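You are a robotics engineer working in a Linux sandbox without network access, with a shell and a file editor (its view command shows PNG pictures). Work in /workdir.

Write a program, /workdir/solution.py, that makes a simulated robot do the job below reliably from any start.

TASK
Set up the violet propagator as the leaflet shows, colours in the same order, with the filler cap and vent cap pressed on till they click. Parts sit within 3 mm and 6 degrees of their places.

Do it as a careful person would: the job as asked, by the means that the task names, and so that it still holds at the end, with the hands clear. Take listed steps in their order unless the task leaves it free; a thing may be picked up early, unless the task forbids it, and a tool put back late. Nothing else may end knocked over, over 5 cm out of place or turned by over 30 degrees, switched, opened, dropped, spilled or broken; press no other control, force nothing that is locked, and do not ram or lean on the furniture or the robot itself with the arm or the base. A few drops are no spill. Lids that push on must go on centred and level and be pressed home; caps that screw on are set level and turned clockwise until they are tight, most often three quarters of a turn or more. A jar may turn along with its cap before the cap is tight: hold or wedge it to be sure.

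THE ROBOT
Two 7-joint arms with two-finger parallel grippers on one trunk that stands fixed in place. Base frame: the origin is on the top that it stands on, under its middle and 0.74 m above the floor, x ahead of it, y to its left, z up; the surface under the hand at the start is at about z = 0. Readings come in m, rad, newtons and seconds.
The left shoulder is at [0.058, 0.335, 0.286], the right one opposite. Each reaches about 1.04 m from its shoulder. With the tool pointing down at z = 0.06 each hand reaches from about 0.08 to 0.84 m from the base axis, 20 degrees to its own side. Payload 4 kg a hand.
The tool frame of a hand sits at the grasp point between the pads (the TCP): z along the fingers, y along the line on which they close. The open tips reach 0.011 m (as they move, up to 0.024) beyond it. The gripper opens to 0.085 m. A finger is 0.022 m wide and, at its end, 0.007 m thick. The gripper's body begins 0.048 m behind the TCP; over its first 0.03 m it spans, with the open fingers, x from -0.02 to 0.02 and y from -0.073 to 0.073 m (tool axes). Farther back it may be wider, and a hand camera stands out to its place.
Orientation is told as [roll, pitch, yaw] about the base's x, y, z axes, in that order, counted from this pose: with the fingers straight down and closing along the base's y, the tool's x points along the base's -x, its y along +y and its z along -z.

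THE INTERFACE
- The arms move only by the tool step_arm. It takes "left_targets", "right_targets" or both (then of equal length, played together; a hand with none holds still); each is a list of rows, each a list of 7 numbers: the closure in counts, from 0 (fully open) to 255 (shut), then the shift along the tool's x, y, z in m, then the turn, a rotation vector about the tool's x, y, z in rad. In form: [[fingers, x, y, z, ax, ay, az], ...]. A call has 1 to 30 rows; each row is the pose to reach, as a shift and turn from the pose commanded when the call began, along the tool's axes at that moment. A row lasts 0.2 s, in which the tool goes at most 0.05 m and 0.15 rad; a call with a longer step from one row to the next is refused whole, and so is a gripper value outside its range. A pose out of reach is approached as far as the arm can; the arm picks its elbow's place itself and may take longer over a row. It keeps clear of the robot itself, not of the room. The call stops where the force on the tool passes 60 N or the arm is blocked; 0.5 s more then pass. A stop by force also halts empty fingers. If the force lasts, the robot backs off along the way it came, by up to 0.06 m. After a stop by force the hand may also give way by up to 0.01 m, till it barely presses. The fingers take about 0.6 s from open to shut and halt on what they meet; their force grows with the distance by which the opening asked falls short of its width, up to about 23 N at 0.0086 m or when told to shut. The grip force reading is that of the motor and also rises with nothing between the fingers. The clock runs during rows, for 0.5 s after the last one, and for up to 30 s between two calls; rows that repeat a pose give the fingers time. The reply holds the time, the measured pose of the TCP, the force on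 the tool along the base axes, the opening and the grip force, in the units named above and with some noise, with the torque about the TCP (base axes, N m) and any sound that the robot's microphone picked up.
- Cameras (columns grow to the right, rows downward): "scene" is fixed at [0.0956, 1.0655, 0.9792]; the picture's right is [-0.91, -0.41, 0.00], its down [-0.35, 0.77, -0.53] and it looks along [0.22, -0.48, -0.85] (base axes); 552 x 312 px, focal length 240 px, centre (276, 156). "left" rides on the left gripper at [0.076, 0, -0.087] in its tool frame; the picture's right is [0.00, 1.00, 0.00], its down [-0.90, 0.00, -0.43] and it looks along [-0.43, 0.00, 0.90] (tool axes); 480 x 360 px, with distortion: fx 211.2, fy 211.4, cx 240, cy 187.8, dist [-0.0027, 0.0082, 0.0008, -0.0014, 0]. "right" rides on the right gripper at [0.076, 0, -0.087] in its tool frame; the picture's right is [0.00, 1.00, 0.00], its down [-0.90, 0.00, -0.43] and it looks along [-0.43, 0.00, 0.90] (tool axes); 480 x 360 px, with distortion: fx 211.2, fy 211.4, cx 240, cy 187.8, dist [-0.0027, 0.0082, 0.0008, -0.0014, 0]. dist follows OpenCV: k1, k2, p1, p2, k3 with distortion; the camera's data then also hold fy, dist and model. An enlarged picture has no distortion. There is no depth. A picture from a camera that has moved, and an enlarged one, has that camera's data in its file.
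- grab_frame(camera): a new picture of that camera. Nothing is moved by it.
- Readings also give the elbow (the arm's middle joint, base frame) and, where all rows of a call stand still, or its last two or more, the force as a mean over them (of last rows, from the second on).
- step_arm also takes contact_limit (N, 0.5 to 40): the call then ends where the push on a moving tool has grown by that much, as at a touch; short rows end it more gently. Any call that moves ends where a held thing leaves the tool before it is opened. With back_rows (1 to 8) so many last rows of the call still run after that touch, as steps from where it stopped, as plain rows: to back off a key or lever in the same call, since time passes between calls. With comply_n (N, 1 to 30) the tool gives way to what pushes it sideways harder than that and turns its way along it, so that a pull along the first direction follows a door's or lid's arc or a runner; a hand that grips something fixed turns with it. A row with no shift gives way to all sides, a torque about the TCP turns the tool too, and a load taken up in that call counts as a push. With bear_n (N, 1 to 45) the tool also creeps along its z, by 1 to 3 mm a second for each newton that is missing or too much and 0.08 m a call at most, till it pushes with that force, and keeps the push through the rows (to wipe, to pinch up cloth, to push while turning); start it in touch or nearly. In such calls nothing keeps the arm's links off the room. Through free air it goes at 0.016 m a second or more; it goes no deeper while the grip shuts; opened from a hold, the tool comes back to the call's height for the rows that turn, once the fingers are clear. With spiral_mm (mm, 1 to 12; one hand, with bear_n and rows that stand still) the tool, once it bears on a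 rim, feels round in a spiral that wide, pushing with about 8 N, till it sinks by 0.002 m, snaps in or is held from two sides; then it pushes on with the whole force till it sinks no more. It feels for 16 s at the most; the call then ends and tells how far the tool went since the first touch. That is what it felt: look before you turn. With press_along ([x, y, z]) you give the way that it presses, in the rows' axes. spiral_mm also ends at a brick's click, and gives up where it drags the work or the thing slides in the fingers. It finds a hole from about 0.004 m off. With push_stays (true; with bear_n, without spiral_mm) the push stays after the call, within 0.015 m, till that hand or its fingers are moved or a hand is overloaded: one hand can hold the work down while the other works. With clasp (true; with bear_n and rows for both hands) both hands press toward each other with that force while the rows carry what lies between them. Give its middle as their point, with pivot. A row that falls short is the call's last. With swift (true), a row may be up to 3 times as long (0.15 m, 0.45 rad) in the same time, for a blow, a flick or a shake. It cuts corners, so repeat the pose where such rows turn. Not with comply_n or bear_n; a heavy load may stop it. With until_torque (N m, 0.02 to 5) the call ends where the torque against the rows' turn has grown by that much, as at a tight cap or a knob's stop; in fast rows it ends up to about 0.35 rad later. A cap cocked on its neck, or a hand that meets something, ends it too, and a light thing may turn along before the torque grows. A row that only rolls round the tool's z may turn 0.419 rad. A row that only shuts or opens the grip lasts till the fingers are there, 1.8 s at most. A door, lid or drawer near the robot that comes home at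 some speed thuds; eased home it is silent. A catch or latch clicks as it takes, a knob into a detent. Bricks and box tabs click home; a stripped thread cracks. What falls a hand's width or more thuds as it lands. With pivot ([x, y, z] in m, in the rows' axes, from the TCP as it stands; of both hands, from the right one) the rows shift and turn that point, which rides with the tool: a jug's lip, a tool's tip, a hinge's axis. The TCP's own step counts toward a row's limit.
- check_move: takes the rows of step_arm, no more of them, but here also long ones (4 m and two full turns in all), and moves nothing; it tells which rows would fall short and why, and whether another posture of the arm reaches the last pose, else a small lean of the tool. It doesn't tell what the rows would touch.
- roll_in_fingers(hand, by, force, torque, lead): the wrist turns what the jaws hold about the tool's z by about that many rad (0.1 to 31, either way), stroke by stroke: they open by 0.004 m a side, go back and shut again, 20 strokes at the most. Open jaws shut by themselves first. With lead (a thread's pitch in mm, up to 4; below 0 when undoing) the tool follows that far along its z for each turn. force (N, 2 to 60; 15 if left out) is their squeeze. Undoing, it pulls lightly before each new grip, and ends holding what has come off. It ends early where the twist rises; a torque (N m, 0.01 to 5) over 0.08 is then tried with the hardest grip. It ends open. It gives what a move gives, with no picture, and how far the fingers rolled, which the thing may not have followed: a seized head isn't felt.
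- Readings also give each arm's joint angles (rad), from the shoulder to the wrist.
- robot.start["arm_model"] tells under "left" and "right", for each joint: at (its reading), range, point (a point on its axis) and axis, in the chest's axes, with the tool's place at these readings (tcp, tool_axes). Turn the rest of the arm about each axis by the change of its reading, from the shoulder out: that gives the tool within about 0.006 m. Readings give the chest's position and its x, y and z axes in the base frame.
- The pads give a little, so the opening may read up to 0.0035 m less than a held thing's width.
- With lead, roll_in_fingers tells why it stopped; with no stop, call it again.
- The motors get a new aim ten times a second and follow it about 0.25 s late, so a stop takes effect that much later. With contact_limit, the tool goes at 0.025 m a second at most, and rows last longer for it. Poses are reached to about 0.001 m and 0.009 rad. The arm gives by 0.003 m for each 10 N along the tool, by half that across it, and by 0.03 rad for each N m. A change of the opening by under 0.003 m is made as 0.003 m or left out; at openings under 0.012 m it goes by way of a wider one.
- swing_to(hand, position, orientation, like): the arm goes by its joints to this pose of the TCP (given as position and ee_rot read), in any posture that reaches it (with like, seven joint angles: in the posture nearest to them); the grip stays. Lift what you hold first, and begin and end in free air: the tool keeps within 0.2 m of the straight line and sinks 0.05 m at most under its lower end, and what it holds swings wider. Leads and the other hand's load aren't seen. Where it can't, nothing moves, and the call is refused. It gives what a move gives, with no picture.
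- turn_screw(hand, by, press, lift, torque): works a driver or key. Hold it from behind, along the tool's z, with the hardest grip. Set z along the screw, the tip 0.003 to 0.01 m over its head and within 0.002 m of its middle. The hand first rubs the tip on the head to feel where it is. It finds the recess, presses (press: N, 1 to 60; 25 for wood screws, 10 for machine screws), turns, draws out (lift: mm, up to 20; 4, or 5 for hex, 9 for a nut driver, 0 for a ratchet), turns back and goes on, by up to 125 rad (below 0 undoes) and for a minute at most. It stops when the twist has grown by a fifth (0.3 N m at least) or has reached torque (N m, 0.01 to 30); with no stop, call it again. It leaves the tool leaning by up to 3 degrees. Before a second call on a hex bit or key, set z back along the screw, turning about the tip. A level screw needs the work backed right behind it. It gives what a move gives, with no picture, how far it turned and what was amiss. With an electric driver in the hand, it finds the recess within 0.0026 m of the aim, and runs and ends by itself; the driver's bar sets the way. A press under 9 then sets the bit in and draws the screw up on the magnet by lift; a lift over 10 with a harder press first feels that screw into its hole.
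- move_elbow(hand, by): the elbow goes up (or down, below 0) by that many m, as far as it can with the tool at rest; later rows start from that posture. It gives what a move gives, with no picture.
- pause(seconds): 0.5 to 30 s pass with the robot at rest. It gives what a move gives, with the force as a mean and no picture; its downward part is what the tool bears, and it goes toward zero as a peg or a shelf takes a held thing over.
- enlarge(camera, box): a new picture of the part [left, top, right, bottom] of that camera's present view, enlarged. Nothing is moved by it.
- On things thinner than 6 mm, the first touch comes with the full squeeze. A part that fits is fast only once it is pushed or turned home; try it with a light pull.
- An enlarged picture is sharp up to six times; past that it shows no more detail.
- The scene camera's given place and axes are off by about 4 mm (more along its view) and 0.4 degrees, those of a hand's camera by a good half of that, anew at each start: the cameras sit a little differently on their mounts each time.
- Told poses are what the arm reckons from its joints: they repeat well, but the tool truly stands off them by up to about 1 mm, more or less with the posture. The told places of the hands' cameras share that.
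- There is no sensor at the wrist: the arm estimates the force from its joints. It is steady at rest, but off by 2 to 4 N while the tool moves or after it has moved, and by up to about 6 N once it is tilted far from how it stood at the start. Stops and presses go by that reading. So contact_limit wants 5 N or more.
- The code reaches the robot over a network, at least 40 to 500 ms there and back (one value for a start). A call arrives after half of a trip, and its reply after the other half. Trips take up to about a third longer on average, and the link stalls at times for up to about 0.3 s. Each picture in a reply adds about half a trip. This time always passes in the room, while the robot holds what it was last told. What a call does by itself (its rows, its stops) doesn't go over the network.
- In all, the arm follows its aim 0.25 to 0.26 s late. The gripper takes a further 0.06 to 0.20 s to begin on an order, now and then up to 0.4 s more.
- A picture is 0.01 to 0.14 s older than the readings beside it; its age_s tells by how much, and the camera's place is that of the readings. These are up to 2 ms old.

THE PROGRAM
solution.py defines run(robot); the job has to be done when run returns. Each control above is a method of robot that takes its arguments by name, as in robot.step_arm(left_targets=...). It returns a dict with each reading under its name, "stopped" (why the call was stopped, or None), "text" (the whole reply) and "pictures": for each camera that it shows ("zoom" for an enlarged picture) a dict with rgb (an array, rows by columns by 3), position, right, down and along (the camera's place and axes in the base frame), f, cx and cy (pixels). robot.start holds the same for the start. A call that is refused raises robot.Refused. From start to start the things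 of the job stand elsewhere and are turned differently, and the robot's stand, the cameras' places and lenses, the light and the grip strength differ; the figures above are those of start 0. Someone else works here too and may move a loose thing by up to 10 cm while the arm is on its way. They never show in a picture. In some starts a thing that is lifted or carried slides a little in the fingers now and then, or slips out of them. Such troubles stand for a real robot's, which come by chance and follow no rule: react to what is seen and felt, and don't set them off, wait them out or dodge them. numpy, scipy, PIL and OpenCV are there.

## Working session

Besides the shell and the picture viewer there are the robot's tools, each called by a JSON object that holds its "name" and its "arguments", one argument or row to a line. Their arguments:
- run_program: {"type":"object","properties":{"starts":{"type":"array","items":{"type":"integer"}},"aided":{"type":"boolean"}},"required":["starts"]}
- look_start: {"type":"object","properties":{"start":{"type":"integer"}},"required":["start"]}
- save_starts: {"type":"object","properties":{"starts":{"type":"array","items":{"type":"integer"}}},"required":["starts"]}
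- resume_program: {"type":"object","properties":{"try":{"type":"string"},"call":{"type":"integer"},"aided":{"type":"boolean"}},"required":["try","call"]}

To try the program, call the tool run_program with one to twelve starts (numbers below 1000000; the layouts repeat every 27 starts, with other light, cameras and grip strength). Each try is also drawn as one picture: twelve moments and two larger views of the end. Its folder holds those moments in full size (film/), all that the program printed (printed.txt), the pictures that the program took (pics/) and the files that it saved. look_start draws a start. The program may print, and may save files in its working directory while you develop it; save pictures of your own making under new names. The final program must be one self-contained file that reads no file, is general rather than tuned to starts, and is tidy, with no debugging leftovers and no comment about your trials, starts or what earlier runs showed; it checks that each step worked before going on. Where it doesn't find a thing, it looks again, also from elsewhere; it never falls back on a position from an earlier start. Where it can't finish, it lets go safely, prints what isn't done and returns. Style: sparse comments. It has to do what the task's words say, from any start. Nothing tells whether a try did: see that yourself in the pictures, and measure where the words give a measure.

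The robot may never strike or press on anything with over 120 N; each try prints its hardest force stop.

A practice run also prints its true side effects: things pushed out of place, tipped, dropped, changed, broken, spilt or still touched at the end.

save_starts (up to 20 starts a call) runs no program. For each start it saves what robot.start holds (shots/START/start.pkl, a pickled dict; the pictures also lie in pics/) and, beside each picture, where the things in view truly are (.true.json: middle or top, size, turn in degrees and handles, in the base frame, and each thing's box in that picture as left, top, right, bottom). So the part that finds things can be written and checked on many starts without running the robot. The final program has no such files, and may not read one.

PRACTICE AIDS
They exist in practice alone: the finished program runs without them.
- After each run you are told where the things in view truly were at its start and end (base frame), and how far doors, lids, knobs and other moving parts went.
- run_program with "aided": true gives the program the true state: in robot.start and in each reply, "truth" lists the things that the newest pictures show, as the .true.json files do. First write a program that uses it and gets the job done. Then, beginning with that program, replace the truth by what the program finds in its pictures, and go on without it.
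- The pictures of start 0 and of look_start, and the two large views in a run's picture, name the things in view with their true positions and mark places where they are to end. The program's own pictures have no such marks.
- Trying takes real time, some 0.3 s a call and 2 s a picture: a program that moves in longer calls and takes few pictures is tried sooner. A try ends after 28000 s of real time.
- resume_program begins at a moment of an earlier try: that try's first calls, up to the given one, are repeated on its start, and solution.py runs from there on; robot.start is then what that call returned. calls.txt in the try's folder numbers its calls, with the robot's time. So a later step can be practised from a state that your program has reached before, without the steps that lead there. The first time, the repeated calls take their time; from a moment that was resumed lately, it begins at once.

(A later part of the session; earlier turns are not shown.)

```bash
cd /workdir && cat src/a_base.py src/b_arm.py
```

```text
"""Sets up the violet propagator: holder, pots, labels, filler cap, dome, vent cap.

The hand cameras find the parts by colour and then fit their measured shapes to the
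edges in the picture. Every part is measured again in the fingers, over its place and
after it is let go. Lengths are metres unless they are scaled by MM.
"""
import itertools
from contextlib import suppress
from dataclasses import dataclass
from functools import cache, cached_property

import cv2
import numpy as np
from scipy.linalg import block_diag
from scipy.ndimage import grey_dilation
from scipy.optimize import linear_sum_assignment
from scipy.sparse.csgraph import dijkstra
from scipy.spatial import ConvexHull
from scipy.spatial.distance import cdist
from scipy.spatial.transform import Rotation

MM = 1e-3
UP = np.array([0.0, 0.0, 1.0])
CUBE = np.array(list(itertools.product((-1, 1), repeat=3)))
TOOL_DOWN = np.diag([-1.0, 1.0, -1.0])
inv = np.linalg.inv
norm = np.linalg.norm


class Trouble(Exception):
    """A step did not work and has to be taken up again."""


class NoWay(Trouble):
    """An arm cannot get where it should."""


class Lost(Trouble):
    def __init__(self, thing):
        super().__init__(f"the {thing.name} is not where it was")
        thing.lost = True


# ---------------------------------------------------------------- geometry

def wrap(angle):
    return (angle + np.pi) % (2 * np.pi) - np.pi


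def turn(vector):
    return cv2.Rodrigues(np.array(vector, float))[0]


def turn_of(matrix):
    return Rotation.from_matrix(matrix[:3, :3]).as_rotvec()


def frame(position=(0, 0, 0), rotation=np.eye(3)):
    pose = np.eye(4)
    pose[:3, :3], pose[:3, 3] = rotation, position
    return pose


def twist(step):
    return frame(step[:3], turn(step[3:]))


def flat(x, y, z=0.0, yaw=0.0):
    return frame((x, y, z), turn(UP * yaw))


def tool(position, yaw, pitch=0.0):
    """A tool pose; a positive pitch points the fingers toward the camera's side."""
    return frame(position, turn(UP * yaw) @ turn((0, pitch, 0)) @ TOOL_DOWN)


def shifted(pose, by):
    return frame(by) @ pose


def apply(pose, points):
    return np.asarray(points) @ pose[:3, :3].T + pose[:3, 3]


def yaw_of(pose):
    return np.arctan2(-pose[0, 1], pose[1, 1])


def level(pose):
    return flat(*pose[:2, 3], 0, yaw_of(pose))


def slid(stance, pose):
    """The stance, shifted and turned on the table to lie as near to pose as it can."""
    return level(pose @ inv(stance)) @ stance


def tilt_of(pose):
    return np.arccos(np.clip(pose[2, 2], -1, 1))


def gap(a, b):
    return norm(a[:3, 3] - b[:3, 3])


# ---------------------------------------------------------------- shapes

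def rect(x, y, half_x, half_y, z):
    return np.array([[x + i * half_x, y + j * half_y, z]
                     for i, j in ((-1, -1), (1, -1), (1, 1), (-1, 1))]) * MM


def ring(x, y, radius, z):
    angle = np.arange(32) * np.pi / 16
    return np.c_[x + radius * np.cos(angle), y + radius * np.sin(angle), np.full(32, z)] * MM


class Solid:
    """A convex body between two outlines."""

    def __init__(self, low, high):
        n = len(low)
        i = np.arange(n)
        j = (i + 1) % n
        self.corners = v = np.vstack([low, high])
        normals = np.vstack([np.cross(v[j] - v[i], v[i + n] - v[i]),
                             np.cross(v[1] - v[0], v[n // 2] - v[0]),
                             np.cross(v[n + 1] - v[n], v[n + n // 2] - v[n])])
        on_face = np.vstack([low, low[:1], high[:1]])
        normals /= norm(normals, axis=1)[:, None]
        self.normals = normals * np.sign(np.sum(normals * (on_face - v.mean(0)), 1))[:, None]
        self.offsets = np.sum(self.normals * on_face, 1)
        self.outward = np.sign(v - v.mean(0))
        # Per edge: its two corners and its two faces.
        self.edges = np.vstack([np.c_[i, j, i, np.full(n, n)],
                                np.c_[i + n, j + n, i, np.full(n, n + 1)],
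                                np.c_[j, j + n, i, j]])

    def surface(self, step):
        low, high = self.corners.min(0), self.corners.max(0)
        axes = [np.linspace(a, b, int((b - a) / step) + 2) for a, b in zip(low, high)]
        grid = np.stack(np.meshgrid(*axes), -1).reshape(-1, 3)
        depths = grid @ self.normals.T - self.offsets
        depth = depths.max(1)
        return (grid - self.normals[depths.argmax(1)] * depth[:, None])[(depth < 1e-6) & (depth > -0.9 * step)]

    def distance(self, points):
        return (points @ self.normals.T - self.offsets).max(1)

    def entry(self, eye, points, grow=0.0):
        """At which part of the way from eye to each point the body is met; 1 where it is not."""
        rate = (points - eye) @ self.normals.T
        cross = (self.offsets + grow - self.normals @ eye) / np.where(rate == 0, 1e-12, rate)
        near = np.where(rate < 0, cross, 0).max(1)
        return np.where(near < np.where(rate >= 0, cross, 1).min(1), near, 1)


def box(x, y, half_x, half_y, low, high):
    return Solid(rect(x, y, half_x, half_y, low), rect(x, y, half_x, half_y, high))


def walls(half_x, half_y, thick, high):
    return [wall for side in (-1, 1) for wall in (box(0, side * (half_y - thick / 2), half_x, thick / 2, 0, high),
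                                                  box(side * (half_x - thick / 2), 0, thick / 2, half_y, 0, high))]


def cone(x, y, low_radius, low, high_radius, high):
    return Solid(ring(x, y, low_radius, low), ring(x, y, high_radius, high))


class Shape:
    """Solids, with lines drawn on their upper faces and round wells sunk into them."""

    def __init__(self, solids, lines=(), wells=(), bulk=None, glass=(), cover=None):
        self.solids, self.glass, self.wells = list(solids), list(glass), np.array(wells) * MM
        self.bulk = list(bulk or self.solids + self.glass)
        self.cover = list(cover or self.solids)
        rows = [np.hstack([s.corners[s.edges[:, 0]], s.corners[s.edges[:, 1]],
                           s.normals[s.edges[:, 2]], s.normals[s.edges[:, 3]]])
                for s in self.solids + self.glass]
        for line in list(lines) + [ring(x, y, radius, z) for x, y, radius, *ends in wells for z in ends]:
            up = np.tile(UP, (len(line), 1))
            rows.append(np.hstack([line, np.roll(line, -1, 0), up, -up]))
        self.start, self.end, self.face_a, self.face_b = np.hsplit(np.vstack(rows), 4)
        corners = np.vstack([s.corners for s in self.solids + self.glass])
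        self.corners = corners[ConvexHull(corners).vertices]
        self.low, self.high = corners.min(0), corners.max(0)
        self.middle, self.length = (self.low + self.high) / 2, max(self.high - self.low)
        self.skin = np.vstack([s.surface(self.length / 30) for s in self.bulk])

    def laid(self, about):
        """Its pose on the table when it is turned over by a rotation vector."""
        rotation = turn(about)
        return frame(-np.r_[(rotation @ self.middle)[:2], (self.corners @ rotation[2]).min()], rotation)

    def cast(self, eye, points, grow=0.0):
        """For rays from eye to the points: how far each gets, whether its point shows in a well,
        and whether it goes to a well's floor."""
        part = np.min([solid.entry(eye, points, grow) for solid in self.solids], 0)
        inside, ends = np.zeros((2, len(points)), bool)
        for *centre, radius, floor, top in self.wells:
            if eye[2] > top:
                slope = (points - eye)[:, :2] / np.minimum(points[:, 2:] - eye[2], -1e-9)
                deep, shallow = (norm(eye[:2] + slope * (z - eye[2]) - centre, axis=1) < radius for z in (floor, top))
                inside, ends = inside | shallow & (points[:, 2] > floor - 0.1 * MM), ends | shallow & deep
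        return part, inside, ends

    def coloured(self, eye, points):
        """Whether the line of sight through each point meets the shape's own colour, and where."""
        points = eye + 3 * (points - eye)
        part, _, ends = self.cast(eye, points)
        return (part < 1) & ~ends, eye + (points - eye) * part[:, None]

    def edge_points(self, eye, step):
        """Points on the edges that show from eye, with the edges' directions."""
        sight = eye - self.start
        front_a, front_b = np.sum(self.face_a * sight, 1) > 0, np.sum(self.face_b * sight, 1) > 0
        crease = np.sum(self.face_a * self.face_b, 1) < 0.9
        shown = np.flatnonzero((front_a != front_b) | (front_a & front_b & crease))
        span = (self.end - self.start)[shown]
        count = np.maximum(1, np.round(norm(span, axis=1) / step)).astype(int)
        part = np.concatenate([(np.arange(n) + 0.5) / n for n in count])
        span = np.repeat(span, count, 0)
        points = np.repeat(self.start[shown], count, 0) + span * part[:, None]
        reached, inside, _ = self.cast(eye, points, -0.1 * MM)
        shown = (reached == 1) | inside
        return points[shown], (span / norm(span, axis=1)[:, None])[shown]


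# The kit, in mm. The trough's white plate and the holder's slots are on their -y sides.
ORDER = ("pink", "blue", "yellow", "purple")
PLACES_X, STAND_X = (-118, -48, 48, 118), (-60, -20, 20, 60)
HOLE_Y, SLOT_Y, FILLER_Y = 14, -36.1, -34

WALLS = walls(168, 60, 2.8, 48)
TROUGH = Shape([box(0, 0, 168, 60, 0, 48)], [rect(0, 0, 165.5, 57.4, 48)], bulk=WALLS, cover=WALLS)
HOLDER = Shape([box(0, 0, 159, 50.9, 36.5, 40), box(0, 14, 3.8, 17.6, 40, 67.8),
                cone(0, FILLER_Y, 8, 40, 8, 46.7), cone(0, FILLER_Y, 8, 46.7, 6.9, 48.3)]
               + [box(x, SLOT_Y, 9.5, 4.6, 40, 52.1) for x in PLACES_X],
               [ring(0, FILLER_Y, 4.4, 48.3)] + [rect(x, SLOT_Y, 6.6, 1.6, 52.1) for x in PLACES_X],
               [(x, HOLE_Y, 23.8, 36.5, 40) for x in PLACES_X],
               bulk=[box(0, 0, 159, 51, 0, 40), box(0, 14, 4, 18, 40, 68)]
               + [box(x, SLOT_Y, 9.5, 4.6, 40, 52) for x in PLACES_X])
PLANTED = [cone(0, 0, 18.1, 0, 23, 33.6), cone(0, 0, 26, 33.6, 26, 49), cone(0, 0, 22, 49, 22, 74)]
POT = Shape(PLANTED[:2], wells=[(0, 0, 24.35, 45, 49)], bulk=PLANTED, cover=PLANTED)
LABEL = Shape([Solid(rect(0, 0, 4, 1, 0), rect(0, 0, 6, 1, 2.5)),
               box(0, 0, 6, 1, 2.5, 24), box(0, 0, 13, 1, 24, 44)])
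ROW = Shape([box(x, 0, 13, 1.5, 24, 44) for x in STAND_X])
STAND = Shape([box(0, 0, 80, 20, 0, 8)] + [box(x, 0, 11, 5.5, 8, 22) for x in STAND_X],
              [rect(x, 0, 7, 1.8, 22) for x in STAND_X])
FILLER = Shape([cone(0, 0, 11.8, 0, 11.8, 14.6), cone(0, 0, 11.8, 14.6, 10.5, 16)], [ring(0, 0, 8.4, 0)])
VENT = Shape([cone(0, 0, 19, 0, 19, 12), cone(0, 0, 19, 12, 18, 13)], [ring(0, 0, 14.9, 0)])
NECK = Shape([cone(0, 0, 17, 75.3, 17, 87.3), cone(0, 0, 14.5, 87.3, 14.5, 93.8),
              cone(0, 0, 14.5, 93.8, 13, 95.3)], wells=[(0, 0, 10.9, 75.3, 95.3)])
DOME = Shape(NECK.solids, [rect(0, 0, 161.5, 53.5, z) for z in (0, 10.5)], NECK.wells / MM,
             glass=[box(0, 0, 164, 56, 0, 10.5),
                    Solid(rect(0, 0, 161.5, 53.5, 10.5), rect(0, 0, 159.8, 52.1, 73.5))],
             cover=NECK.solids + walls(164, 56, 2.5, 10.5))
LEAN = np.tan(0.468)


def sheet(half):
    """A leaflet with its prop, from the middle of its foot."""
    return Solid(rect(0, 96.5, half / MM, 96.5, 0), rect(0, 163, half / MM, 30, 265))


# ---------------------------------------------------------------- the hand

MOUNT = frame((0.076, 0, -0.0874), np.array([[0, -0.9024, -0.431], [1, 0, 0], [0, -0.431, 0.9024]]))
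OPEN = 85.2 * MM
MAST = [cone(0, 0, 56, 0, 56, 120), cone(-5, 0, 32, 120, 32, 1200)]


def tip_reach(width):
    """How far the finger tips stand beyond the TCP."""
    return min(24, np.sqrt(57.1 ** 2 - (width / MM / 2 - 4.9) ** 2) - 32) * MM


@cache
def hand_solids(width):
    """The gripper, open by width in mm, in the tool frame; the first nine show in its own camera."""
    half, tip = width / 2, tip_reach(width * MM) / MM
    finger = [(11, half, half + 6.5, tip - 37, tip), (13.5, half + 6, half + 12, tip - 37, tip - 7),
              (18, half, half + 14, tip - 60, tip - 36), (15, half, half + 30, tip - 62, tip - 41)]
    solids = [box(0, side * (inner + outer) / 2, x, (outer - inner) / 2, back, front)
              for x, inner, outer, back, front in finger for side in (-1, 1)]
    return solids + [box(0, 0, 20, 60 + 0.3 * half, -95, -48), box(0, 0, 15, half / 2 + 48, -60, max(-47, tip - 60)),
                     box(0, 0, 38, 42, -170, -95), box(-43, 0, 14, 20, -116, -76),
                     box(81, 0, 21, 17, -118, -79), box(57, 0, 27, 47, -168, -138)]


@cache
def hand_points(width):
    return np.vstack([solid.surface((3 if k < 4 else 7) * MM) for k, solid in enumerate(hand_solids(width))])


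# ---------------------------------------------------------------- the arms

class Kinematics:
    UPPER, FORE, HAND = 0.4208, 0.3143, 0.3095

    def __init__(self, model, chest):
        self.rest, self.range = np.array(model["at"]), np.array(model["range"])
        self.points, self.axes = np.array(model["point"]) + chest, np.array(model["axis"])
        self.axes /= norm(self.axes, axis=1)[:, None]
        rotation = Rotation.from_matrix(np.array(model["tool_axes"]).T).as_matrix()
        self.tcp = frame(np.array(model["tcp"]) + chest, rotation)
        self.side = -np.sign(self.axes[0, 2])
        self.shoulder = np.r_[self.points[0, :2], self.points[1, 2]]

    def forward(self, joints):
        """The tool's pose, with a point on and the axis of each joint."""
        rotation, shift, points, axes = np.eye(3), np.zeros(3), [], []
        for point, axis, angle in zip(self.points, self.axes, joints - self.rest):
            points.append(rotation @ point + shift)
            axes.append(rotation @ axis)
            step = turn(axes[-1] * angle)
            rotation, shift = step @ rotation, step @ (shift - points[-1]) + points[-1]
        return frame(shift, rotation) @ self.tcp, np.array(points), np.array(axes)

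    def wrist(self, pose):
        return pose[:3, 3] - pose[:3, 2] * self.HAND - self.shoulder

    def spans(self, pose):
        return 0.24 < norm(self.wrist(pose)) < self.UPPER + self.FORE - 0.008

    def posture(self, pose, margin=0.05):
        """Joint angles that reach pose with the elbow up, or None."""
        if not self.spans(pose):
            return None
        finger, wrist, joints = pose[:3, 2], self.wrist(pose), np.zeros(7)
        far = norm(wrist)
        joints[0] = -self.side * np.arctan2(wrist[1], wrist[0])
        joints[1] = np.arccos(wrist[2] / far) - np.arccos(
            (far ** 2 + self.UPPER ** 2 - self.FORE ** 2) / (2 * far * self.UPPER))
        joints[3] = np.arccos((far ** 2 - self.UPPER ** 2 - self.FORE ** 2) / (2 * self.UPPER * self.FORE))
        axes = self.forward(joints)[2]
        fore = axes[4] * self.side
        roll = np.arctan2(finger @ axes[5], finger @ np.cross(axes[5], fore))
        bend = np.arccos(np.clip(finger @ fore, -1, 1))
        if abs(roll) > np.pi / 2:
            roll, bend = wrap(roll + np.pi), -bend
        joints[4:6] = roll * self.side, bend
        now, _, axes = self.forward(joints)
        joints[6] = np.arctan2(np.cross(now[:3, 0], pose[:3, 0]) @ axes[6], now[:3, 0] @ pose[:3, 0])
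        free = [0, 1, 3, 4, 5, 6]
        for _ in range(12):
            now, points, axes = self.forward(joints)
            error = np.r_[pose[:3, 3] - now[:3, 3], 0.3 * turn_of(pose @ inv(now))]
            if norm(error) < 1 * MM:
                joints = wrap(joints)
                inside = (joints > self.range[:, 0] + margin) & (joints < self.range[:, 1] - margin)
                return joints if inside.all() else None
            slope = np.vstack([np.cross(axes, now[:3, 3] - points).T, 0.3 * axes.T])[:, free]
            joints[free] += np.linalg.solve(slope.T @ slope + 1e-4 * np.eye(6), slope.T @ error)
        return None

    def spine(self, joints):
        """Points along the links, from the foot to the hand."""
        pose, points, _ = self.forward(joints)
        knots = [self.shoulder * (1, 1, 0), self.shoulder, points[3], points[5],
                 pose[:3, 3] - 0.15 * pose[:3, 2]]
        return np.vstack([np.linspace(a, b, 10) for a, b in zip(knots, knots[1:])])

    def bearing(self, position):
        return np.arctan2(position[1] - self.shoulder[1], position[0] - self.shoulder[0])

    def around(self, bearing, radius, z):
        return np.r_[self.shoulder[:2] + radius * np.array([np.cos(bearing), np.sin(bearing)]), z]


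class Arm:
    def __init__(self, robot, name):
        self.robot, self.name = robot, name
        self.kin = Kinematics(robot.start["arm_model"][name], np.array(robot.start["chest position"]))
        self.camera, self.closure, self.clicked = Camera(), 0, False
        self.held = self.grip = None
        self.note(robot.start)

    def note(self, reply):
        rotation = Rotation.from_euler("xyz", reply[f"{self.name}_ee_rot"]).as_matrix()
        self.pose = frame(reply[f"{self.name}_position"], rotation @ TOOL_DOWN)
        self.joints = np.array(reply[f"{self.name}_joint angles"])
        self.width = reply[f"{self.name}_gripper_width"]
        self.force = np.array(reply[f"{self.name}_wrist_force"])
        self.stopped, self.text = reply["stopped"], reply["text"]
        self.clicked |= "snap" in self.text or "click" in self.text

    def call(self, control, **arguments):
        """Makes a move; a stop is trouble unless it is the touch that was asked for."""
        self.note(getattr(self.robot, control)(**arguments))
        if self.dropped:
            raise Lost(self.let_go())
        if self.stopped and "contact_limit" not in arguments:
            raise Trouble(f"the {self.name} arm {self.stopped}")

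    @property
    def dropped(self):
        return bool(self.held) and (not self.held.hold.fits(self.width) or "left the tool" in (self.stopped or ""))

    def let_go(self):
        thing, self.held = self.held, None
        thing.pose, thing.held = self.pose @ self.grip, False
        return thing

    def step(self, delta, pace=0.02, rest=0, **options):
        """Moves straight by delta, given in the tool's axes, at most pace a row."""
        way = np.r_[delta[:3, 3], turn_of(delta)]
        count = int(np.clip(np.ceil(max(norm(way[:3]) / pace, norm(way[3:]) / 0.07)), 1, 30 - rest))
        rows = [[self.closure, *map(float, way * min(k / count, 1))] for k in range(1, count + rest + 1)]
        self.call("step_arm", **{f"{self.name}_targets": rows}, **options)

    def go(self, pose, pace=0.02, **options):
        self.step(inv(self.pose) @ pose, pace, **options)

    def rise(self, by, pace=0.02, **options):
        self.go(shifted(self.pose, UP * by), pace, **options)

    def swing(self, joints):
        pose = self.kin.forward(joints)[0]
        angles = Rotation.from_matrix(pose[:3, :3] @ TOOL_DOWN).as_euler("xyz")
        try:
            self.call("swing_to", hand=self.name, position=pose[:3, 3].tolist(), orientation=angles.tolist(),
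                      like=joints.tolist())
        except self.robot.Refused:
            for between in np.linspace(self.joints, joints, 5)[1:]:
                self.go(self.kin.forward(between)[0])

    def open_to(self, width):
        closure = round(np.interp(width / MM, (0, 4.4, 18.4, 52.4, 85.1), (255, 240, 200, 100, 0)))
        if closure != self.closure:
            self.closure = closure
            self.step(np.eye(4), rest=1)

    def look(self, points=None, past_load=False):
        """A picture from the hand's camera, enlarged about the points if there are any."""
        region = [0, 0, 480, 360]
        if points is not None:
            local = apply(inv(self.pose @ MOUNT @ self.camera.fix), points)
            pixels = np.clip(local[:, :2] / np.maximum(local[:, 2:], 0.02) * 211 + (240, 188), 0, (480, 360))
            half = np.clip(np.max((np.ptp(pixels, axis=0) / 2 + 12) / (4, 3)), 10, 60) * np.array([4, 3])
            middle = np.clip((pixels.min(0) + pixels.max(0)) / 2, half, (480, 360) - half)
            region = [int(round(x)) for x in (*(middle - half), *(middle + half))]
        view = View(self.robot.enlarge(camera=self.name, box=region)["pictures"]["zoom"], self.camera, self.width)
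        if past_load and self.held:
            self.held.pose = view.tool @ self.grip
            view.open = view.open & ~view.paint(self.held.shape.cover, self.held.pose, 2 * MM)
        return view

    def look_over(self, spots):
        """The whole view, and an enlarged one about each group of points."""
        return [self.look()] + [self.look(points) for points in spots]

    def learn_table(self, views):
        """Notes the colour that the table ahead of the arm has in its camera."""
        spots = np.mgrid[0.1:0.4:0.01, -0.3:0.3:0.01, 0:1].reshape(3, -1).T + self.kin.shoulder * (0, 1, 0)
        tints = np.vstack([view.at(view.tint, spots[view.shows(spots)]) for view in views])
        warmth = tints[:, 0] - tints[:, 2]
        self.camera.table = np.median(tints[warmth >= min(0.15, np.median(warmth))], 0)

    def body(self, joints, width=85):
        """A few points that stand for the arm and its hand."""
        pose = self.kin.forward(joints)[0]
        return np.vstack([self.kin.spine(joints), apply(pose, [(0, 0, -0.02), (0, 0, -0.08), (0.06, 0, -0.11)])])
```

```bash
cd /workdir && cat src/d_scene.py
```

```text
# ---------------------------------------------------------------- the things on the table

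# How far a fitted pose may stray: along x, y and z, then about them.
STANDING = (20 * MM, 20 * MM, 0.3 * MM, 0.003, 0.003, 0.2)
TUMBLED = (20 * MM, 20 * MM, 10 * MM, 0.3, 0.3, 0.3)
SLOTTED = (0.7 * MM, 2 * MM, 0.3 * MM, 0.1, 0.02, 0.03)
SEATED = (2 * MM, 2 * MM, 2 * MM, 0.05, 0.05, 0.05)
KNOWN = (1 * MM, 1 * MM, 0.3 * MM, 0.001, 0.001, 0.001)
GRIPPED = (1 * MM, 0.3 * MM, 1 * MM, 0.007, 0.027, 0.013)
PINCHED = (0.4 * MM, 0.2 * MM, 0.5 * MM, 0.004, 0.006, 0.004)
HINGED = (0.4 * MM, 0.3 * MM, 0.4 * MM, 0.01, 0.05, 0.01)

QUARTER = np.pi / 2
ROUND, HALF_TURN, ACROSS = np.arange(24) * np.pi / 12, (0, np.pi), (QUARTER, -QUARTER)
PITCHES = np.arange(-7, 8) * 0.15
WORKPLACE = np.array([0.3, 0.35, 0])
SIDEWAYS, OVER, FACE_UP = (0, QUARTER, 0), (0, np.pi, 0), (QUARTER, 0, 0)


@dataclass
class Hold:
    """A way to take a part. Sizes are in mm."""

    pinch: tuple               # the place for the finger tips
    width: float               # between the fingers
    yaws: tuple = (0,)         # turns of the hand
    side: tuple = (0, 0, 0)    # the turn from the part's top to the side that the hand comes from
    deep: float = 0.0          # how far the tips go past the pinch
    give: tuple = GRIPPED

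    @property
    def point(self):
        return np.array(self.pinch) * MM

    def fits(self, opening):
        return max(self.width - 5.5, 0.8) < opening / MM < self.width + 2.5

    def grasp(self, yaw, pitch):
        """The tool's pose on the part; a leaning finger has its lowest corner near the pinch."""
        pose = tool((0, 0, 0), 0, pitch)
        tips = 10 * MM * np.array([np.sign(pitch) * (np.cos(2 * pitch) - np.cos(pitch)), 0, abs(np.sin(pitch))])
        pose = shifted(pose, tips - pose[:3, 2] * tip_reach(self.width * MM) - UP * self.deep * MM)
        return frame(self.point, turn(self.side) @ turn(UP * yaw)) @ pose


@dataclass(eq=False)
class Thing:
    """A thing of the kit. Sizes are in mm, in its own frame, or in its support's for seat."""

    name: str
    shape: Shape
    colour: str = None
    alike: tuple = (0,)        # turns that make no difference to it
    holds: tuple = ()
    falls: tuple = ()          # turns after which it lies still on the table
    support: str = None
    seat: tuple = None
    entry: float = 0.0         # the height over its seat at which it is about to touch
    clear: float = 0.0         # the height over its seat at which it passes over the rest
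    play: tuple = (1, 1)       # how far off it may come down, along x and y
    home: float = 8.0          # it is in, if it first bears no higher over its seat
    blind: bool = False        # it hides its seat when it is close to it
    clicks: bool = False

    def __post_init__(self):
        self.upright = flat(0, 0, 8 * MM * (self.shape is LABEL))
        self.stances = [self.upright] + [self.shape.laid(about) for about in self.falls]
        self.stance = self.upright
        self.pose = self.hold = self.rides = None
        self.held = self.done = self.lost = self.upset = False

    @property
    def middle(self):
        return apply(self.pose, self.shape.middle)

    @property
    def corners(self):
        return apply(self.pose, self.shape.corners)

    @property
    def slotted(self):
        return self.shape is LABEL and tilt_of(self.stance) < 0.3

    @property
    def handle(self):
        """Points round the piece of it that the fingers take."""
        pinch, near = self.holds[0].point, NECK.corners if self.shape is DOME else self.shape.corners
        return apply(self.pose, pinch + 1.2 * (near - pinch).clip(-0.06, 0.06))

    @property
    def overhead(self):
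        """How far the hand has to rise from it to be clear."""
        return self.corners[:, 2].max() - apply(self.pose, self.hold.point)[2] + 0.022

    @cached_property
    def grasps(self):
        """All poses of the tool on it, each with its hold and with how little it is liked."""
        return [(hold, hold.grasp(yaw, pitch), 3 * bool(rank) + 2 * np.cos(yaw) ** 2 * (self.shape is DOME))
                for rank, hold in enumerate(self.holds) for yaw in hold.yaws for pitch in PITCHES]

    def turns(self, stance):
        """Whether a turn on the table makes a difference to it in this stance."""
        return self.alike is not ROUND or abs(stance[2, 2]) < 0.9

    def nearest(self, pose):
        """Of the poses that are alike to this one, that which is turned most like its own."""
        return max((pose @ flat(0, 0, 0, angle) for angle in self.alike),
                   key=lambda other: other[:3, 0] @ self.pose[:3, 0])


def kit():
    """The parts in the order in which the leaflet puts them together, the trough first."""
    pot = [Hold((0, 0, 37), 52), Hold((0, 0, 41), 52, HALF_TURN, SIDEWAYS, 8)]
    label = [Hold((0, 0, 27), 2, give=PINCHED), Hold((0, 0, 34), 26, ACROSS, FACE_UP, 2, HINGED)]
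    filler = [Hold((0, 0, 7), 23.6), Hold((0, 0, 8), 23.6, HALF_TURN, SIDEWAYS, 6), Hold((0, 0, 11), 23.6, side=OVER)]
    vent = [Hold((0, 0, 3), 38), Hold((0, 0, 6), 38, HALF_TURN, SIDEWAYS, 8), Hold((0, 0, 10), 38, side=OVER)]
    return [
        Thing("trough", TROUGH, "green", HALF_TURN),
        Thing("holder", HOLDER, "grey", holds=[Hold((0, 14, 45), 7.6, ACROSS)],
              support="trough", seat=(0, 0, 4), entry=47, clear=70, home=5),
        *(Thing(f"{colour} pot", POT, colour, ROUND, pot, [(0, 1.34, 0)],
                support="holder", seat=(x, HOLE_Y, 6.7), entry=36, clear=55, play=(1.5, 1.5))
          for colour, x in zip(ORDER, PLACES_X)),
        *(Thing(f"{colour} label", LABEL, colour, HALF_TURN, label, [FACE_UP],
                support="holder", seat=(x, SLOT_Y, 40), entry=15, clear=35, play=(1, 0.3))
          for colour, x in zip(ORDER, PLACES_X)),
        Thing("filler cap", FILLER, "red", ROUND, filler, [SIDEWAYS, OVER],
              support="holder", seat=(0, FILLER_Y, 40), entry=10, clear=35, play=(0.5, 0.5), home=5, clicks=True),
        Thing("dome", DOME, None, HALF_TURN, [Hold((0, 0, 78), 34, ROUND[:12])],
              support="trough", seat=(0, 0, 40), entry=9, clear=70, play=(0.5, 0.5), home=3.5, blind=True),
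        Thing("vent cap", VENT, "green", ROUND, vent, [SIDEWAYS, OVER],
              support="dome", seat=(0, 0, 87.3), entry=10, clear=62, play=(0.5, 0.5), home=4.5, blind=True, clicks=True)]


def colour_share(fit, views):
    """The share of a shape's visible surface that has its colour."""
    hits, back = [], inv(fit.pose)
    for view in views:
        outline = np.clip(view.project(apply(fit.pose, fit.shape.corners)), 0, view.size - 1)
        pixels = np.stack(np.meshgrid(*np.linspace(outline.min(0), outline.max(0), 32)[1:-1].T), -1).reshape(-1, 2)
        met, points = fit.shape.coloured(apply(back, view.eye), apply(back, view.ground(pixels, 0)))
        points = apply(fit.pose, points[met])
        hits += list(view.at(view.colours[fit.colour], points[view.shows(points, fit.blockers)]))
    return np.sum(hits) / max(len(hits), 8)


def plainness(fit, views):
    """How evenly a round shape's top is shaded, from 0 to 1."""
    top = apply(fit.pose, np.vstack([ring(0, 0, part * fit.shape.high[0] / MM, fit.shape.high[2] / MM)
                                     for part in (0.2, 0.4, 0.6, 0.8)]))
    spreads = [view.at(view.tint[..., 1], top).std() for view in views if view.shows(top).all()]
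    return 1 / (1 + (np.median(spreads or [0.2]) / 0.2) ** 4)


def best_covers(shape, colour, starts, views, skip, turning, rising=False):
    """Distinct poses at which the shape covers its colour best, with their scores."""
    def score(pose):
        return overlap(shape, colour, pose, views, skip)

    swing, kept = 3 / shape.length * turning, []
    found = [climb(score, pose, min(shape.length / 5, 0.03), swing, np.eye(3)[:2 + rising])
             for pose in sorted(starts, key=score, reverse=True)[:8 + 4 * turning]]
    for value, pose in sorted(found, key=lambda entry: -entry[0]):
        if all(gap(pose, other) > 0.01 or turning and norm(turn_of(pose @ inv(other))) > 0.45 for _, other in kept):
            kept.append((value, pose))
    return kept[:3]


def rim_search(views, skip, centre, radius, half_x, half_y):
    """Distinct poses at which a pale outline of this size may lie on the table."""
    cell = 3 * MM
    count = int(radius / cell)
    axis = np.arange(-count, count + 1) * cell
    grid = np.stack([*np.meshgrid(axis + centre[0], axis + centre[1]), np.full((len(axis),) * 2, cell / 2)], -1)
    total, weight = np.zeros((2, len(axis), len(axis)), np.float32)
    for view, hidden in zip(views, skip):
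        pixels = view.project(grid).astype(np.float32)
        pale = cv2.remap(view.tint[..., 2] - view.tint[..., 0] * 0.8, pixels, None, cv2.INTER_LINEAR)
        ridge = cv2.morphologyEx(cv2.GaussianBlur(pale, (0, 0), 0.8), cv2.MORPH_TOPHAT, np.ones((7, 7)))
        shown = cv2.erode(cv2.remap(1 - hidden.astype(np.float32), pixels, None, cv2.INTER_NEAREST), np.ones((5, 5)))
        shown /= norm(grid - view.eye, axis=2) ** 3
        total += np.minimum(ridge, 0.15) * shown
        weight += shown
    ridge = total / (weight + 1e-6)
    ridge -= cv2.blur(ridge, (9, 9)) * (weight > 0)
    a, b, found = round(half_x / cell), round(half_y / cell), []
    for degrees in range(0, 180, 2):
        rotation = cv2.getRotationMatrix2D((count, count), degrees, 1)
        turned = cv2.warpAffine(ridge, rotation, ridge.shape)
        long = cv2.dilate(cv2.blur(turned, (a, 1)), np.ones((3, 1)))
        short = cv2.dilate(cv2.blur(turned, (1, 2 * b)), np.ones((1, 3)))
        sides = [np.roll(long, (j * b, i * a // 2), (0, 1)) for i in (-1, 1) for j in (-1, 1)]
        sides += [np.roll(short, i * a, 1) for i in (-1, 1)]
        score = sum(np.log(np.maximum(side, 0) + 0.002) for side in sides)
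        for _ in range(3):
            _, best, _, where = cv2.minMaxLoc(score)
            cv2.circle(score, where, 12, -99, -1)
            x, y = (cv2.invertAffineTransform(rotation) @ (*where, 1) - count) * cell + centre[:2]
            found.append((best, flat(x, y, 0, np.radians(degrees))))
    kept = []
    for _, pose in sorted(found, key=lambda entry: -entry[0]):
        if all(gap(pose, other) > 0.04 for other in kept):
            kept.append(pose)
    return kept


def raised_points(views):
    """Points above the table that two pictures agree on."""
    sift, features, points = cv2.SIFT_create(contrastThreshold=0.02), [], [np.zeros((0, 3))]
    for view in views:
        grey = cv2.normalize(view.tint.mean(2), None, 0, 255, cv2.NORM_MINMAX, cv2.CV_8U)
        spots, marks = sift.detectAndCompute(grey, view.open.astype(np.uint8))
        if len(spots) > 2:
            rays = np.c_[(cv2.KeyPoint_convert(spots) - view.centre) / view.f, np.ones(len(spots))]
            features.append((view.eye, (rays / norm(rays, axis=1)[:, None]) @ view.pose[:3, :3].T, marks))
    for (eye_a, rays_a, marks_a), (eye_b, rays_b, marks_b) in itertools.combinations(features, 2):
        pairs = np.array([(m.queryIdx, m.trainIdx) for m, n in cv2.BFMatcher().knnMatch(marks_a, marks_b, 2)
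                          if m.distance < 0.8 * n.distance], int).reshape(-1, 2)
        a, b = rays_a[pairs[:, 0]], rays_b[pairs[:, 1]]
        normal = np.cross(a, b)
        sine = norm(normal, axis=1) + 1e-9
        far = np.sum(np.cross(eye_b - eye_a, b) * normal, 1) / sine ** 2
        met = (np.abs(normal @ (eye_b - eye_a)) / sine < 4 * MM) & (sine > 0.12) & (far > 0.1) & (far < 1.0)
        points.append((eye_a + a * far[:, None])[met])
    points = np.vstack(points)
    return points[(points[:, 2] > 0.02) & (points[:, 2] < 0.28)]


def leaflets_among(points):
    """Leaning sheets through the points: the pose of each foot's middle, and its half width."""
    found = []
    while len(points) > 12:
        best = np.zeros(len(points), bool)
        for yaw in np.radians(np.arange(360)):
            depth = points @ (-np.sin(yaw), np.cos(yaw), -LEAN)
            near = np.abs(depth[:, None] - depth[::1 + len(depth) // 60]) < 7 * MM
            if near.sum(0).max() > best.sum():
                best, best_yaw = near[:, near.sum(0).argmax()], yaw
        along = points @ (np.cos(best_yaw), np.sin(best_yaw), 0)
        window = best & (np.abs(along - along[best, None] - 0.2) < 0.21)
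        best = window[window.sum(1).argmax()]
        if best.sum() < 12 or np.ptp(points[best, 2]) < 0.08:
            break
        depth = points @ (-np.sin(best_yaw), np.cos(best_yaw), -LEAN)
        slope, offset = np.polyfit(along[best], depth[best], 1)
        low, high = along[best].min(), along[best].max()
        middle = (low + high) / 2
        pose = flat(0, 0, 0, best_yaw) @ flat(middle, offset + slope * middle, 0, slope)
        found.append((pose, np.clip(0.41 - (high - low) / 2, 0.21, 0.26)))
        points = points[np.abs(apply(inv(pose), points)[:, 0]) > 0.25]
    return found


class Scene:
    def __init__(self):
        self.things = {thing.name: thing for thing in kit() + [Thing("stand", STAND)]}
        self.leaflets, self.clutter, self.visited, self.places = [], [], [], []

    def __getitem__(self, name):
        return self.things[name]

    def others(self, *left_out):
        return [thing for thing in self.things.values() if thing.pose is not None and thing not in left_out]

    def riders(self, thing):
        return [other for other in self.others(thing) if thing.pose is not None and thing.rides and other.rides == thing.rides]

    def seat(self, thing):
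        return self[thing.support].pose @ flat(*np.array(thing.seat) * MM)

    def place(self, thing, pose):
        """Notes where a thing is, and so where those are that move with it."""
        for other in self.riders(thing):
            other.pose = level(pose @ inv(thing.pose)) @ other.pose
        thing.pose, thing.lost = pose, False
        self.visited.append(thing.corners[:, :2])

    def blockers(self, thing, pose):
        """What may hide a thing, if it is at pose."""
        riders = self.riders(thing)
        poses = {other: level(pose @ inv(thing.pose)) @ other.pose if other in riders else other.pose
                 for other in self.others(thing)}
        return [(other.shape.cover, at, 0.3 * MM if other.held else 1 * MM) for other, at in poses.items()
                if gap(at, pose) < (other.shape.length + thing.shape.length) / 2 + 0.12]

    def fit(self, thing, pose, views, reach, give=STANDING, rest=None, shape=None, **options):
        rest = slid(thing.stance, pose) if rest is None else rest
        fit = Fit(shape or thing.shape, thing.colour, pose, give, self.blockers(thing, pose), rest, **options)
        fit.settle(views, reach)
        dome = self["dome"]
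        if thing.colour and not (thing.shape is TROUGH and (dome.held or dome.done)):
            fit.share = colour_share(fit, views)
        fit.score = fit.support ** 3 * fit.share ** 0.5
        return fit

    def refit(self, thing, views, reach):
        if thing.slotted:
            return self.fit(thing, thing.pose, views, reach, SLOTTED, pivot=UP * 7 * MM)
        return self.fit(thing, thing.pose, views, reach)

    def measure(self, thing, views):
        """The best fit of a thing at its place, or near it if it may have been moved."""
        fit, starts = self.refit(thing, views, 5 * MM), []
        if fit.score < 0.7 and thing.shape.length > 0.1:
            starts += [thing.pose @ flat(x * MM, y * MM) for x, y in ((12, 0), (-12, 0), (24, 0), (-24, 0), (0, 12), (0, -12))]
        if fit.score < (0.7 if starts else 0.25) and thing.shape is not STAND:
            starts += [other.pose for other in self.search(thing, views[:1], thing.middle, 0.15)]
        others = [self.fit(thing, pose, views, 5 * MM) for pose in starts]
        better = [other for other in others if other.score > 1.15 * fit.score and other.hits > fit.hits]
        return max([fit] + better, key=lambda fit: fit.score)

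    def taken(self, view, thing):
        """The pixels that the hand, a leaflet or another thing like this one accounts for."""
        mask = ~view.open
        for pose, half in self.leaflets:
            mask |= view.paint([sheet(half)], pose)
        for other in self.others(thing, *self.riders(thing)):
            if other.held or thing.colour in (other.colour, None) or other.shape is POT and thing.colour in ("green", "grey"):
                mask |= view.paint(other.shape.cover + other.shape.solids, other.pose, 3 * MM)
        return mask

    @staticmethod
    def guesses(thing, stance, views, skip, centre, radius):
        """Poses in a stance that put the thing on a patch of its colour."""
        shape, guesses = thing.shape, []
        heights = apply(stance, shape.corners)[:, 2]
        for view, hidden in zip(views, skip):
            own, light = view.colours[thing.colour] & ~hidden, (view.tint - view.camera.table).mean(2)
            patches = [own & (light < limit) for limit in ((9, -0.15, -0.5) if thing.colour == "grey" else (9,))]
            patches += [view.colours["green"] & ~hidden] * (shape is POT)
            for middle, yaw, length in itertools.chain(*(
                    blobs(view, patch, heights.min() + (0.1 if shape is HOLDER else 0.75) * np.ptp(heights)) for patch in patches)):
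                pose = flat(*middle, 0, yaw) @ frame((0, 0, stance[2, 3]), stance[:3, :3])
                pose[:2, 3] += middle - apply(pose, shape.middle)[:2]
                if (0.25 < length / shape.length < 2.4 and norm(middle - centre[:2]) < radius + shape.length / 2
                        and all(gap(pose, other) > 8 * MM for other in guesses)):
                    guesses.append(pose)
        turns = ROUND[::4] if abs(stance[2, 2]) < 0.9 else {HOLDER: HALF_TURN, LABEL: ROUND[:12:4]}.get(shape, (0,))
        return [frame(middle) @ flat(0, 0, 0, angle) @ frame(-middle) @ pose
                for pose in guesses for middle in [apply(pose, shape.middle)] for angle in turns]

    def plausibility(self, thing, fit):
        """Small if a tumbled part would hang in the air there, or lie where a strange thing stands."""
        points = apply(fit.pose, thing.shape.skin[::10])
        air = min([points[:, 2].min()] + [solid.distance(apply(inv(other.pose), points)).min()
                                          for other in self.others(thing) for solid in other.shape.bulk])
        strange = any(norm(spot - fit.middle[:2]) < 0.02 for spot in self.clutter)
        return (1 - 0.9 * strange) / (1 + (max(air, 0) / 0.01) ** 2)

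    def search(self, thing, views, centre, radius, tumbled=False):
        """Fits of a thing within radius of centre, the likeliest first.

        If it may have tumbled, it is also tried lying down and resting on other things.
        """
        shape, skip, fits = thing.shape, [self.taken(view, thing) for view in views], []
        for stance in thing.stances if tumbled else [thing.stance]:
            if shape is DOME:
                outlines = rim_search(views, skip, centre, radius + 0.18, 162 * MM, 54 * MM)[:int(2 + 15 * radius)]
                found = [(0.25, self.fit(thing, pose, views, 12 * MM).pose) for pose in outlines]
            else:
                starts = [pose for floor in ((0, 0.04, 0.11) if tumbled else (0,))
                          for pose in self.guesses(thing, shifted(stance, UP * floor), views, skip, centre, radius)]
                found = best_covers(shape, thing.colour, starts, views, skip, thing.turns(stance), tumbled)
            for score, pose in found:
                free = tumbled and self.fit(thing, pose, views, 8 * MM, TUMBLED, pose)
                pose = slid(stance, free.pose if tumbled else pose)
                fit = self.fit(thing, pose, views, 6 * MM, rest=pose)
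                if tumbled and free.score > 1.3 * fit.score:
                    fit, free.rest = free, free.pose
                fit.score *= score * (plainness(fit, views) if shape is VENT and stance is thing.upright else 1)
                fit.score *= self.plausibility(thing, fit) if tumbled else 1
                fits.append(fit)
        return sorted(fits, key=lambda fit: -fit.score)

    def search_labels(self, views, centre, radius):
        """Finds the labels as the row in which their stand holds them."""
        skip, starts = [], []
        for view in views:
            skip.append(~view.open)
            for pot in self.others():
                if pot.shape is POT:
                    skip[-1] |= view.paint(POT.cover, pot.pose, 3 * MM)
            spots = [(colour, middle) for colour in ORDER
                     for middle, _, length in blobs(view, view.colours[colour] & ~skip[-1], 0.045)
                     if length < 0.05 and norm(middle - centre[:2]) < radius]
            for (colour_a, a), (colour_b, b) in itertools.combinations(spots, 2):
                steps = round(norm(b - a) / 0.04)
                if 1 <= steps <= 3 and colour_a != colour_b:
                    pose = flat(*(a + b) / 2, 8 * MM, np.arctan2(*(b - a)[::-1]))
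                    starts += [pose @ flat(0.04 * (k - (3 - steps) / 2), 0) for k in range(4 - steps)]
        best = 0.9
        for _, row in best_covers(ROW, "label", starts, views, skip, True):
            places = [row @ flat(x * MM, 0) for x in STAND_X]
            scores = np.sqrt([[overlap(LABEL, colour, place, views, skip) for place in places] for colour in ORDER])
            match = linear_sum_assignment(scores, maximize=True)
            if scores[match].sum() > best:
                best = scores[match].sum()
                for colour, k in zip(ORDER, match[1]):
                    self[f"{colour} label"].pose, self[f"{colour} label"].rides = places[k], "stand"
                self["stand"].pose, self["stand"].rides = shifted(row, -UP * 8 * MM), "stand"
        return best > 0.9

    def search_clutter(self, views, bases):
        """Coloured things that are no part of the kit, as spots on the table."""
        spots = np.mgrid[-0.3:0.8:0.01, -0.6:1.3:0.01, 0.015:0.02].reshape(3, -1).T
        seen, strange = np.zeros((2, len(spots)))
        for view in views:
            known = ~view.open | view.paint(MAST + bases, np.eye(4))
            for pose, half in self.leaflets:
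                known |= view.paint([sheet(half)], pose)
            for thing in self.others():
                known |= view.paint(thing.shape.cover + thing.shape.solids, thing.pose, 6 * MM)
            shown = view.frames(spots)
            shown[shown] = ~view.at(known, spots[shown])
            seen += shown
            strange[shown] += view.at(view.colours["yellow"] | view.colours["green"], spots[shown])
        self.clutter = list(spots[(strange > 0.5 * seen) & (strange > 1), :2])

    def take_stock(self, views, bases):
        """Finds all things in a sweep's pictures; gives whether each was seen clearly."""
        self.leaflets = leaflets_among(raised_points(views))
        loose = [thing for thing in self.things.values() if thing.shape not in (LABEL, STAND)]
        for thing in self.things.values():
            thing.pose = thing.rides = None
        for thing in loose:
            fits = self.search(thing, views, WORKPLACE, 0.85)
            thing.lost = True
            if fits and fits[0].score > 0.015:
                self.place(thing, fits[0].pose)
        self["trough"].rides = "trough"
        found = self.search_labels(views, WORKPLACE, 0.85)
        self.places = [thing.middle[:2] for thing in self.others()]
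        self.search_clutter(views, bases)
        return found and not any(thing.lost for thing in loose)
```

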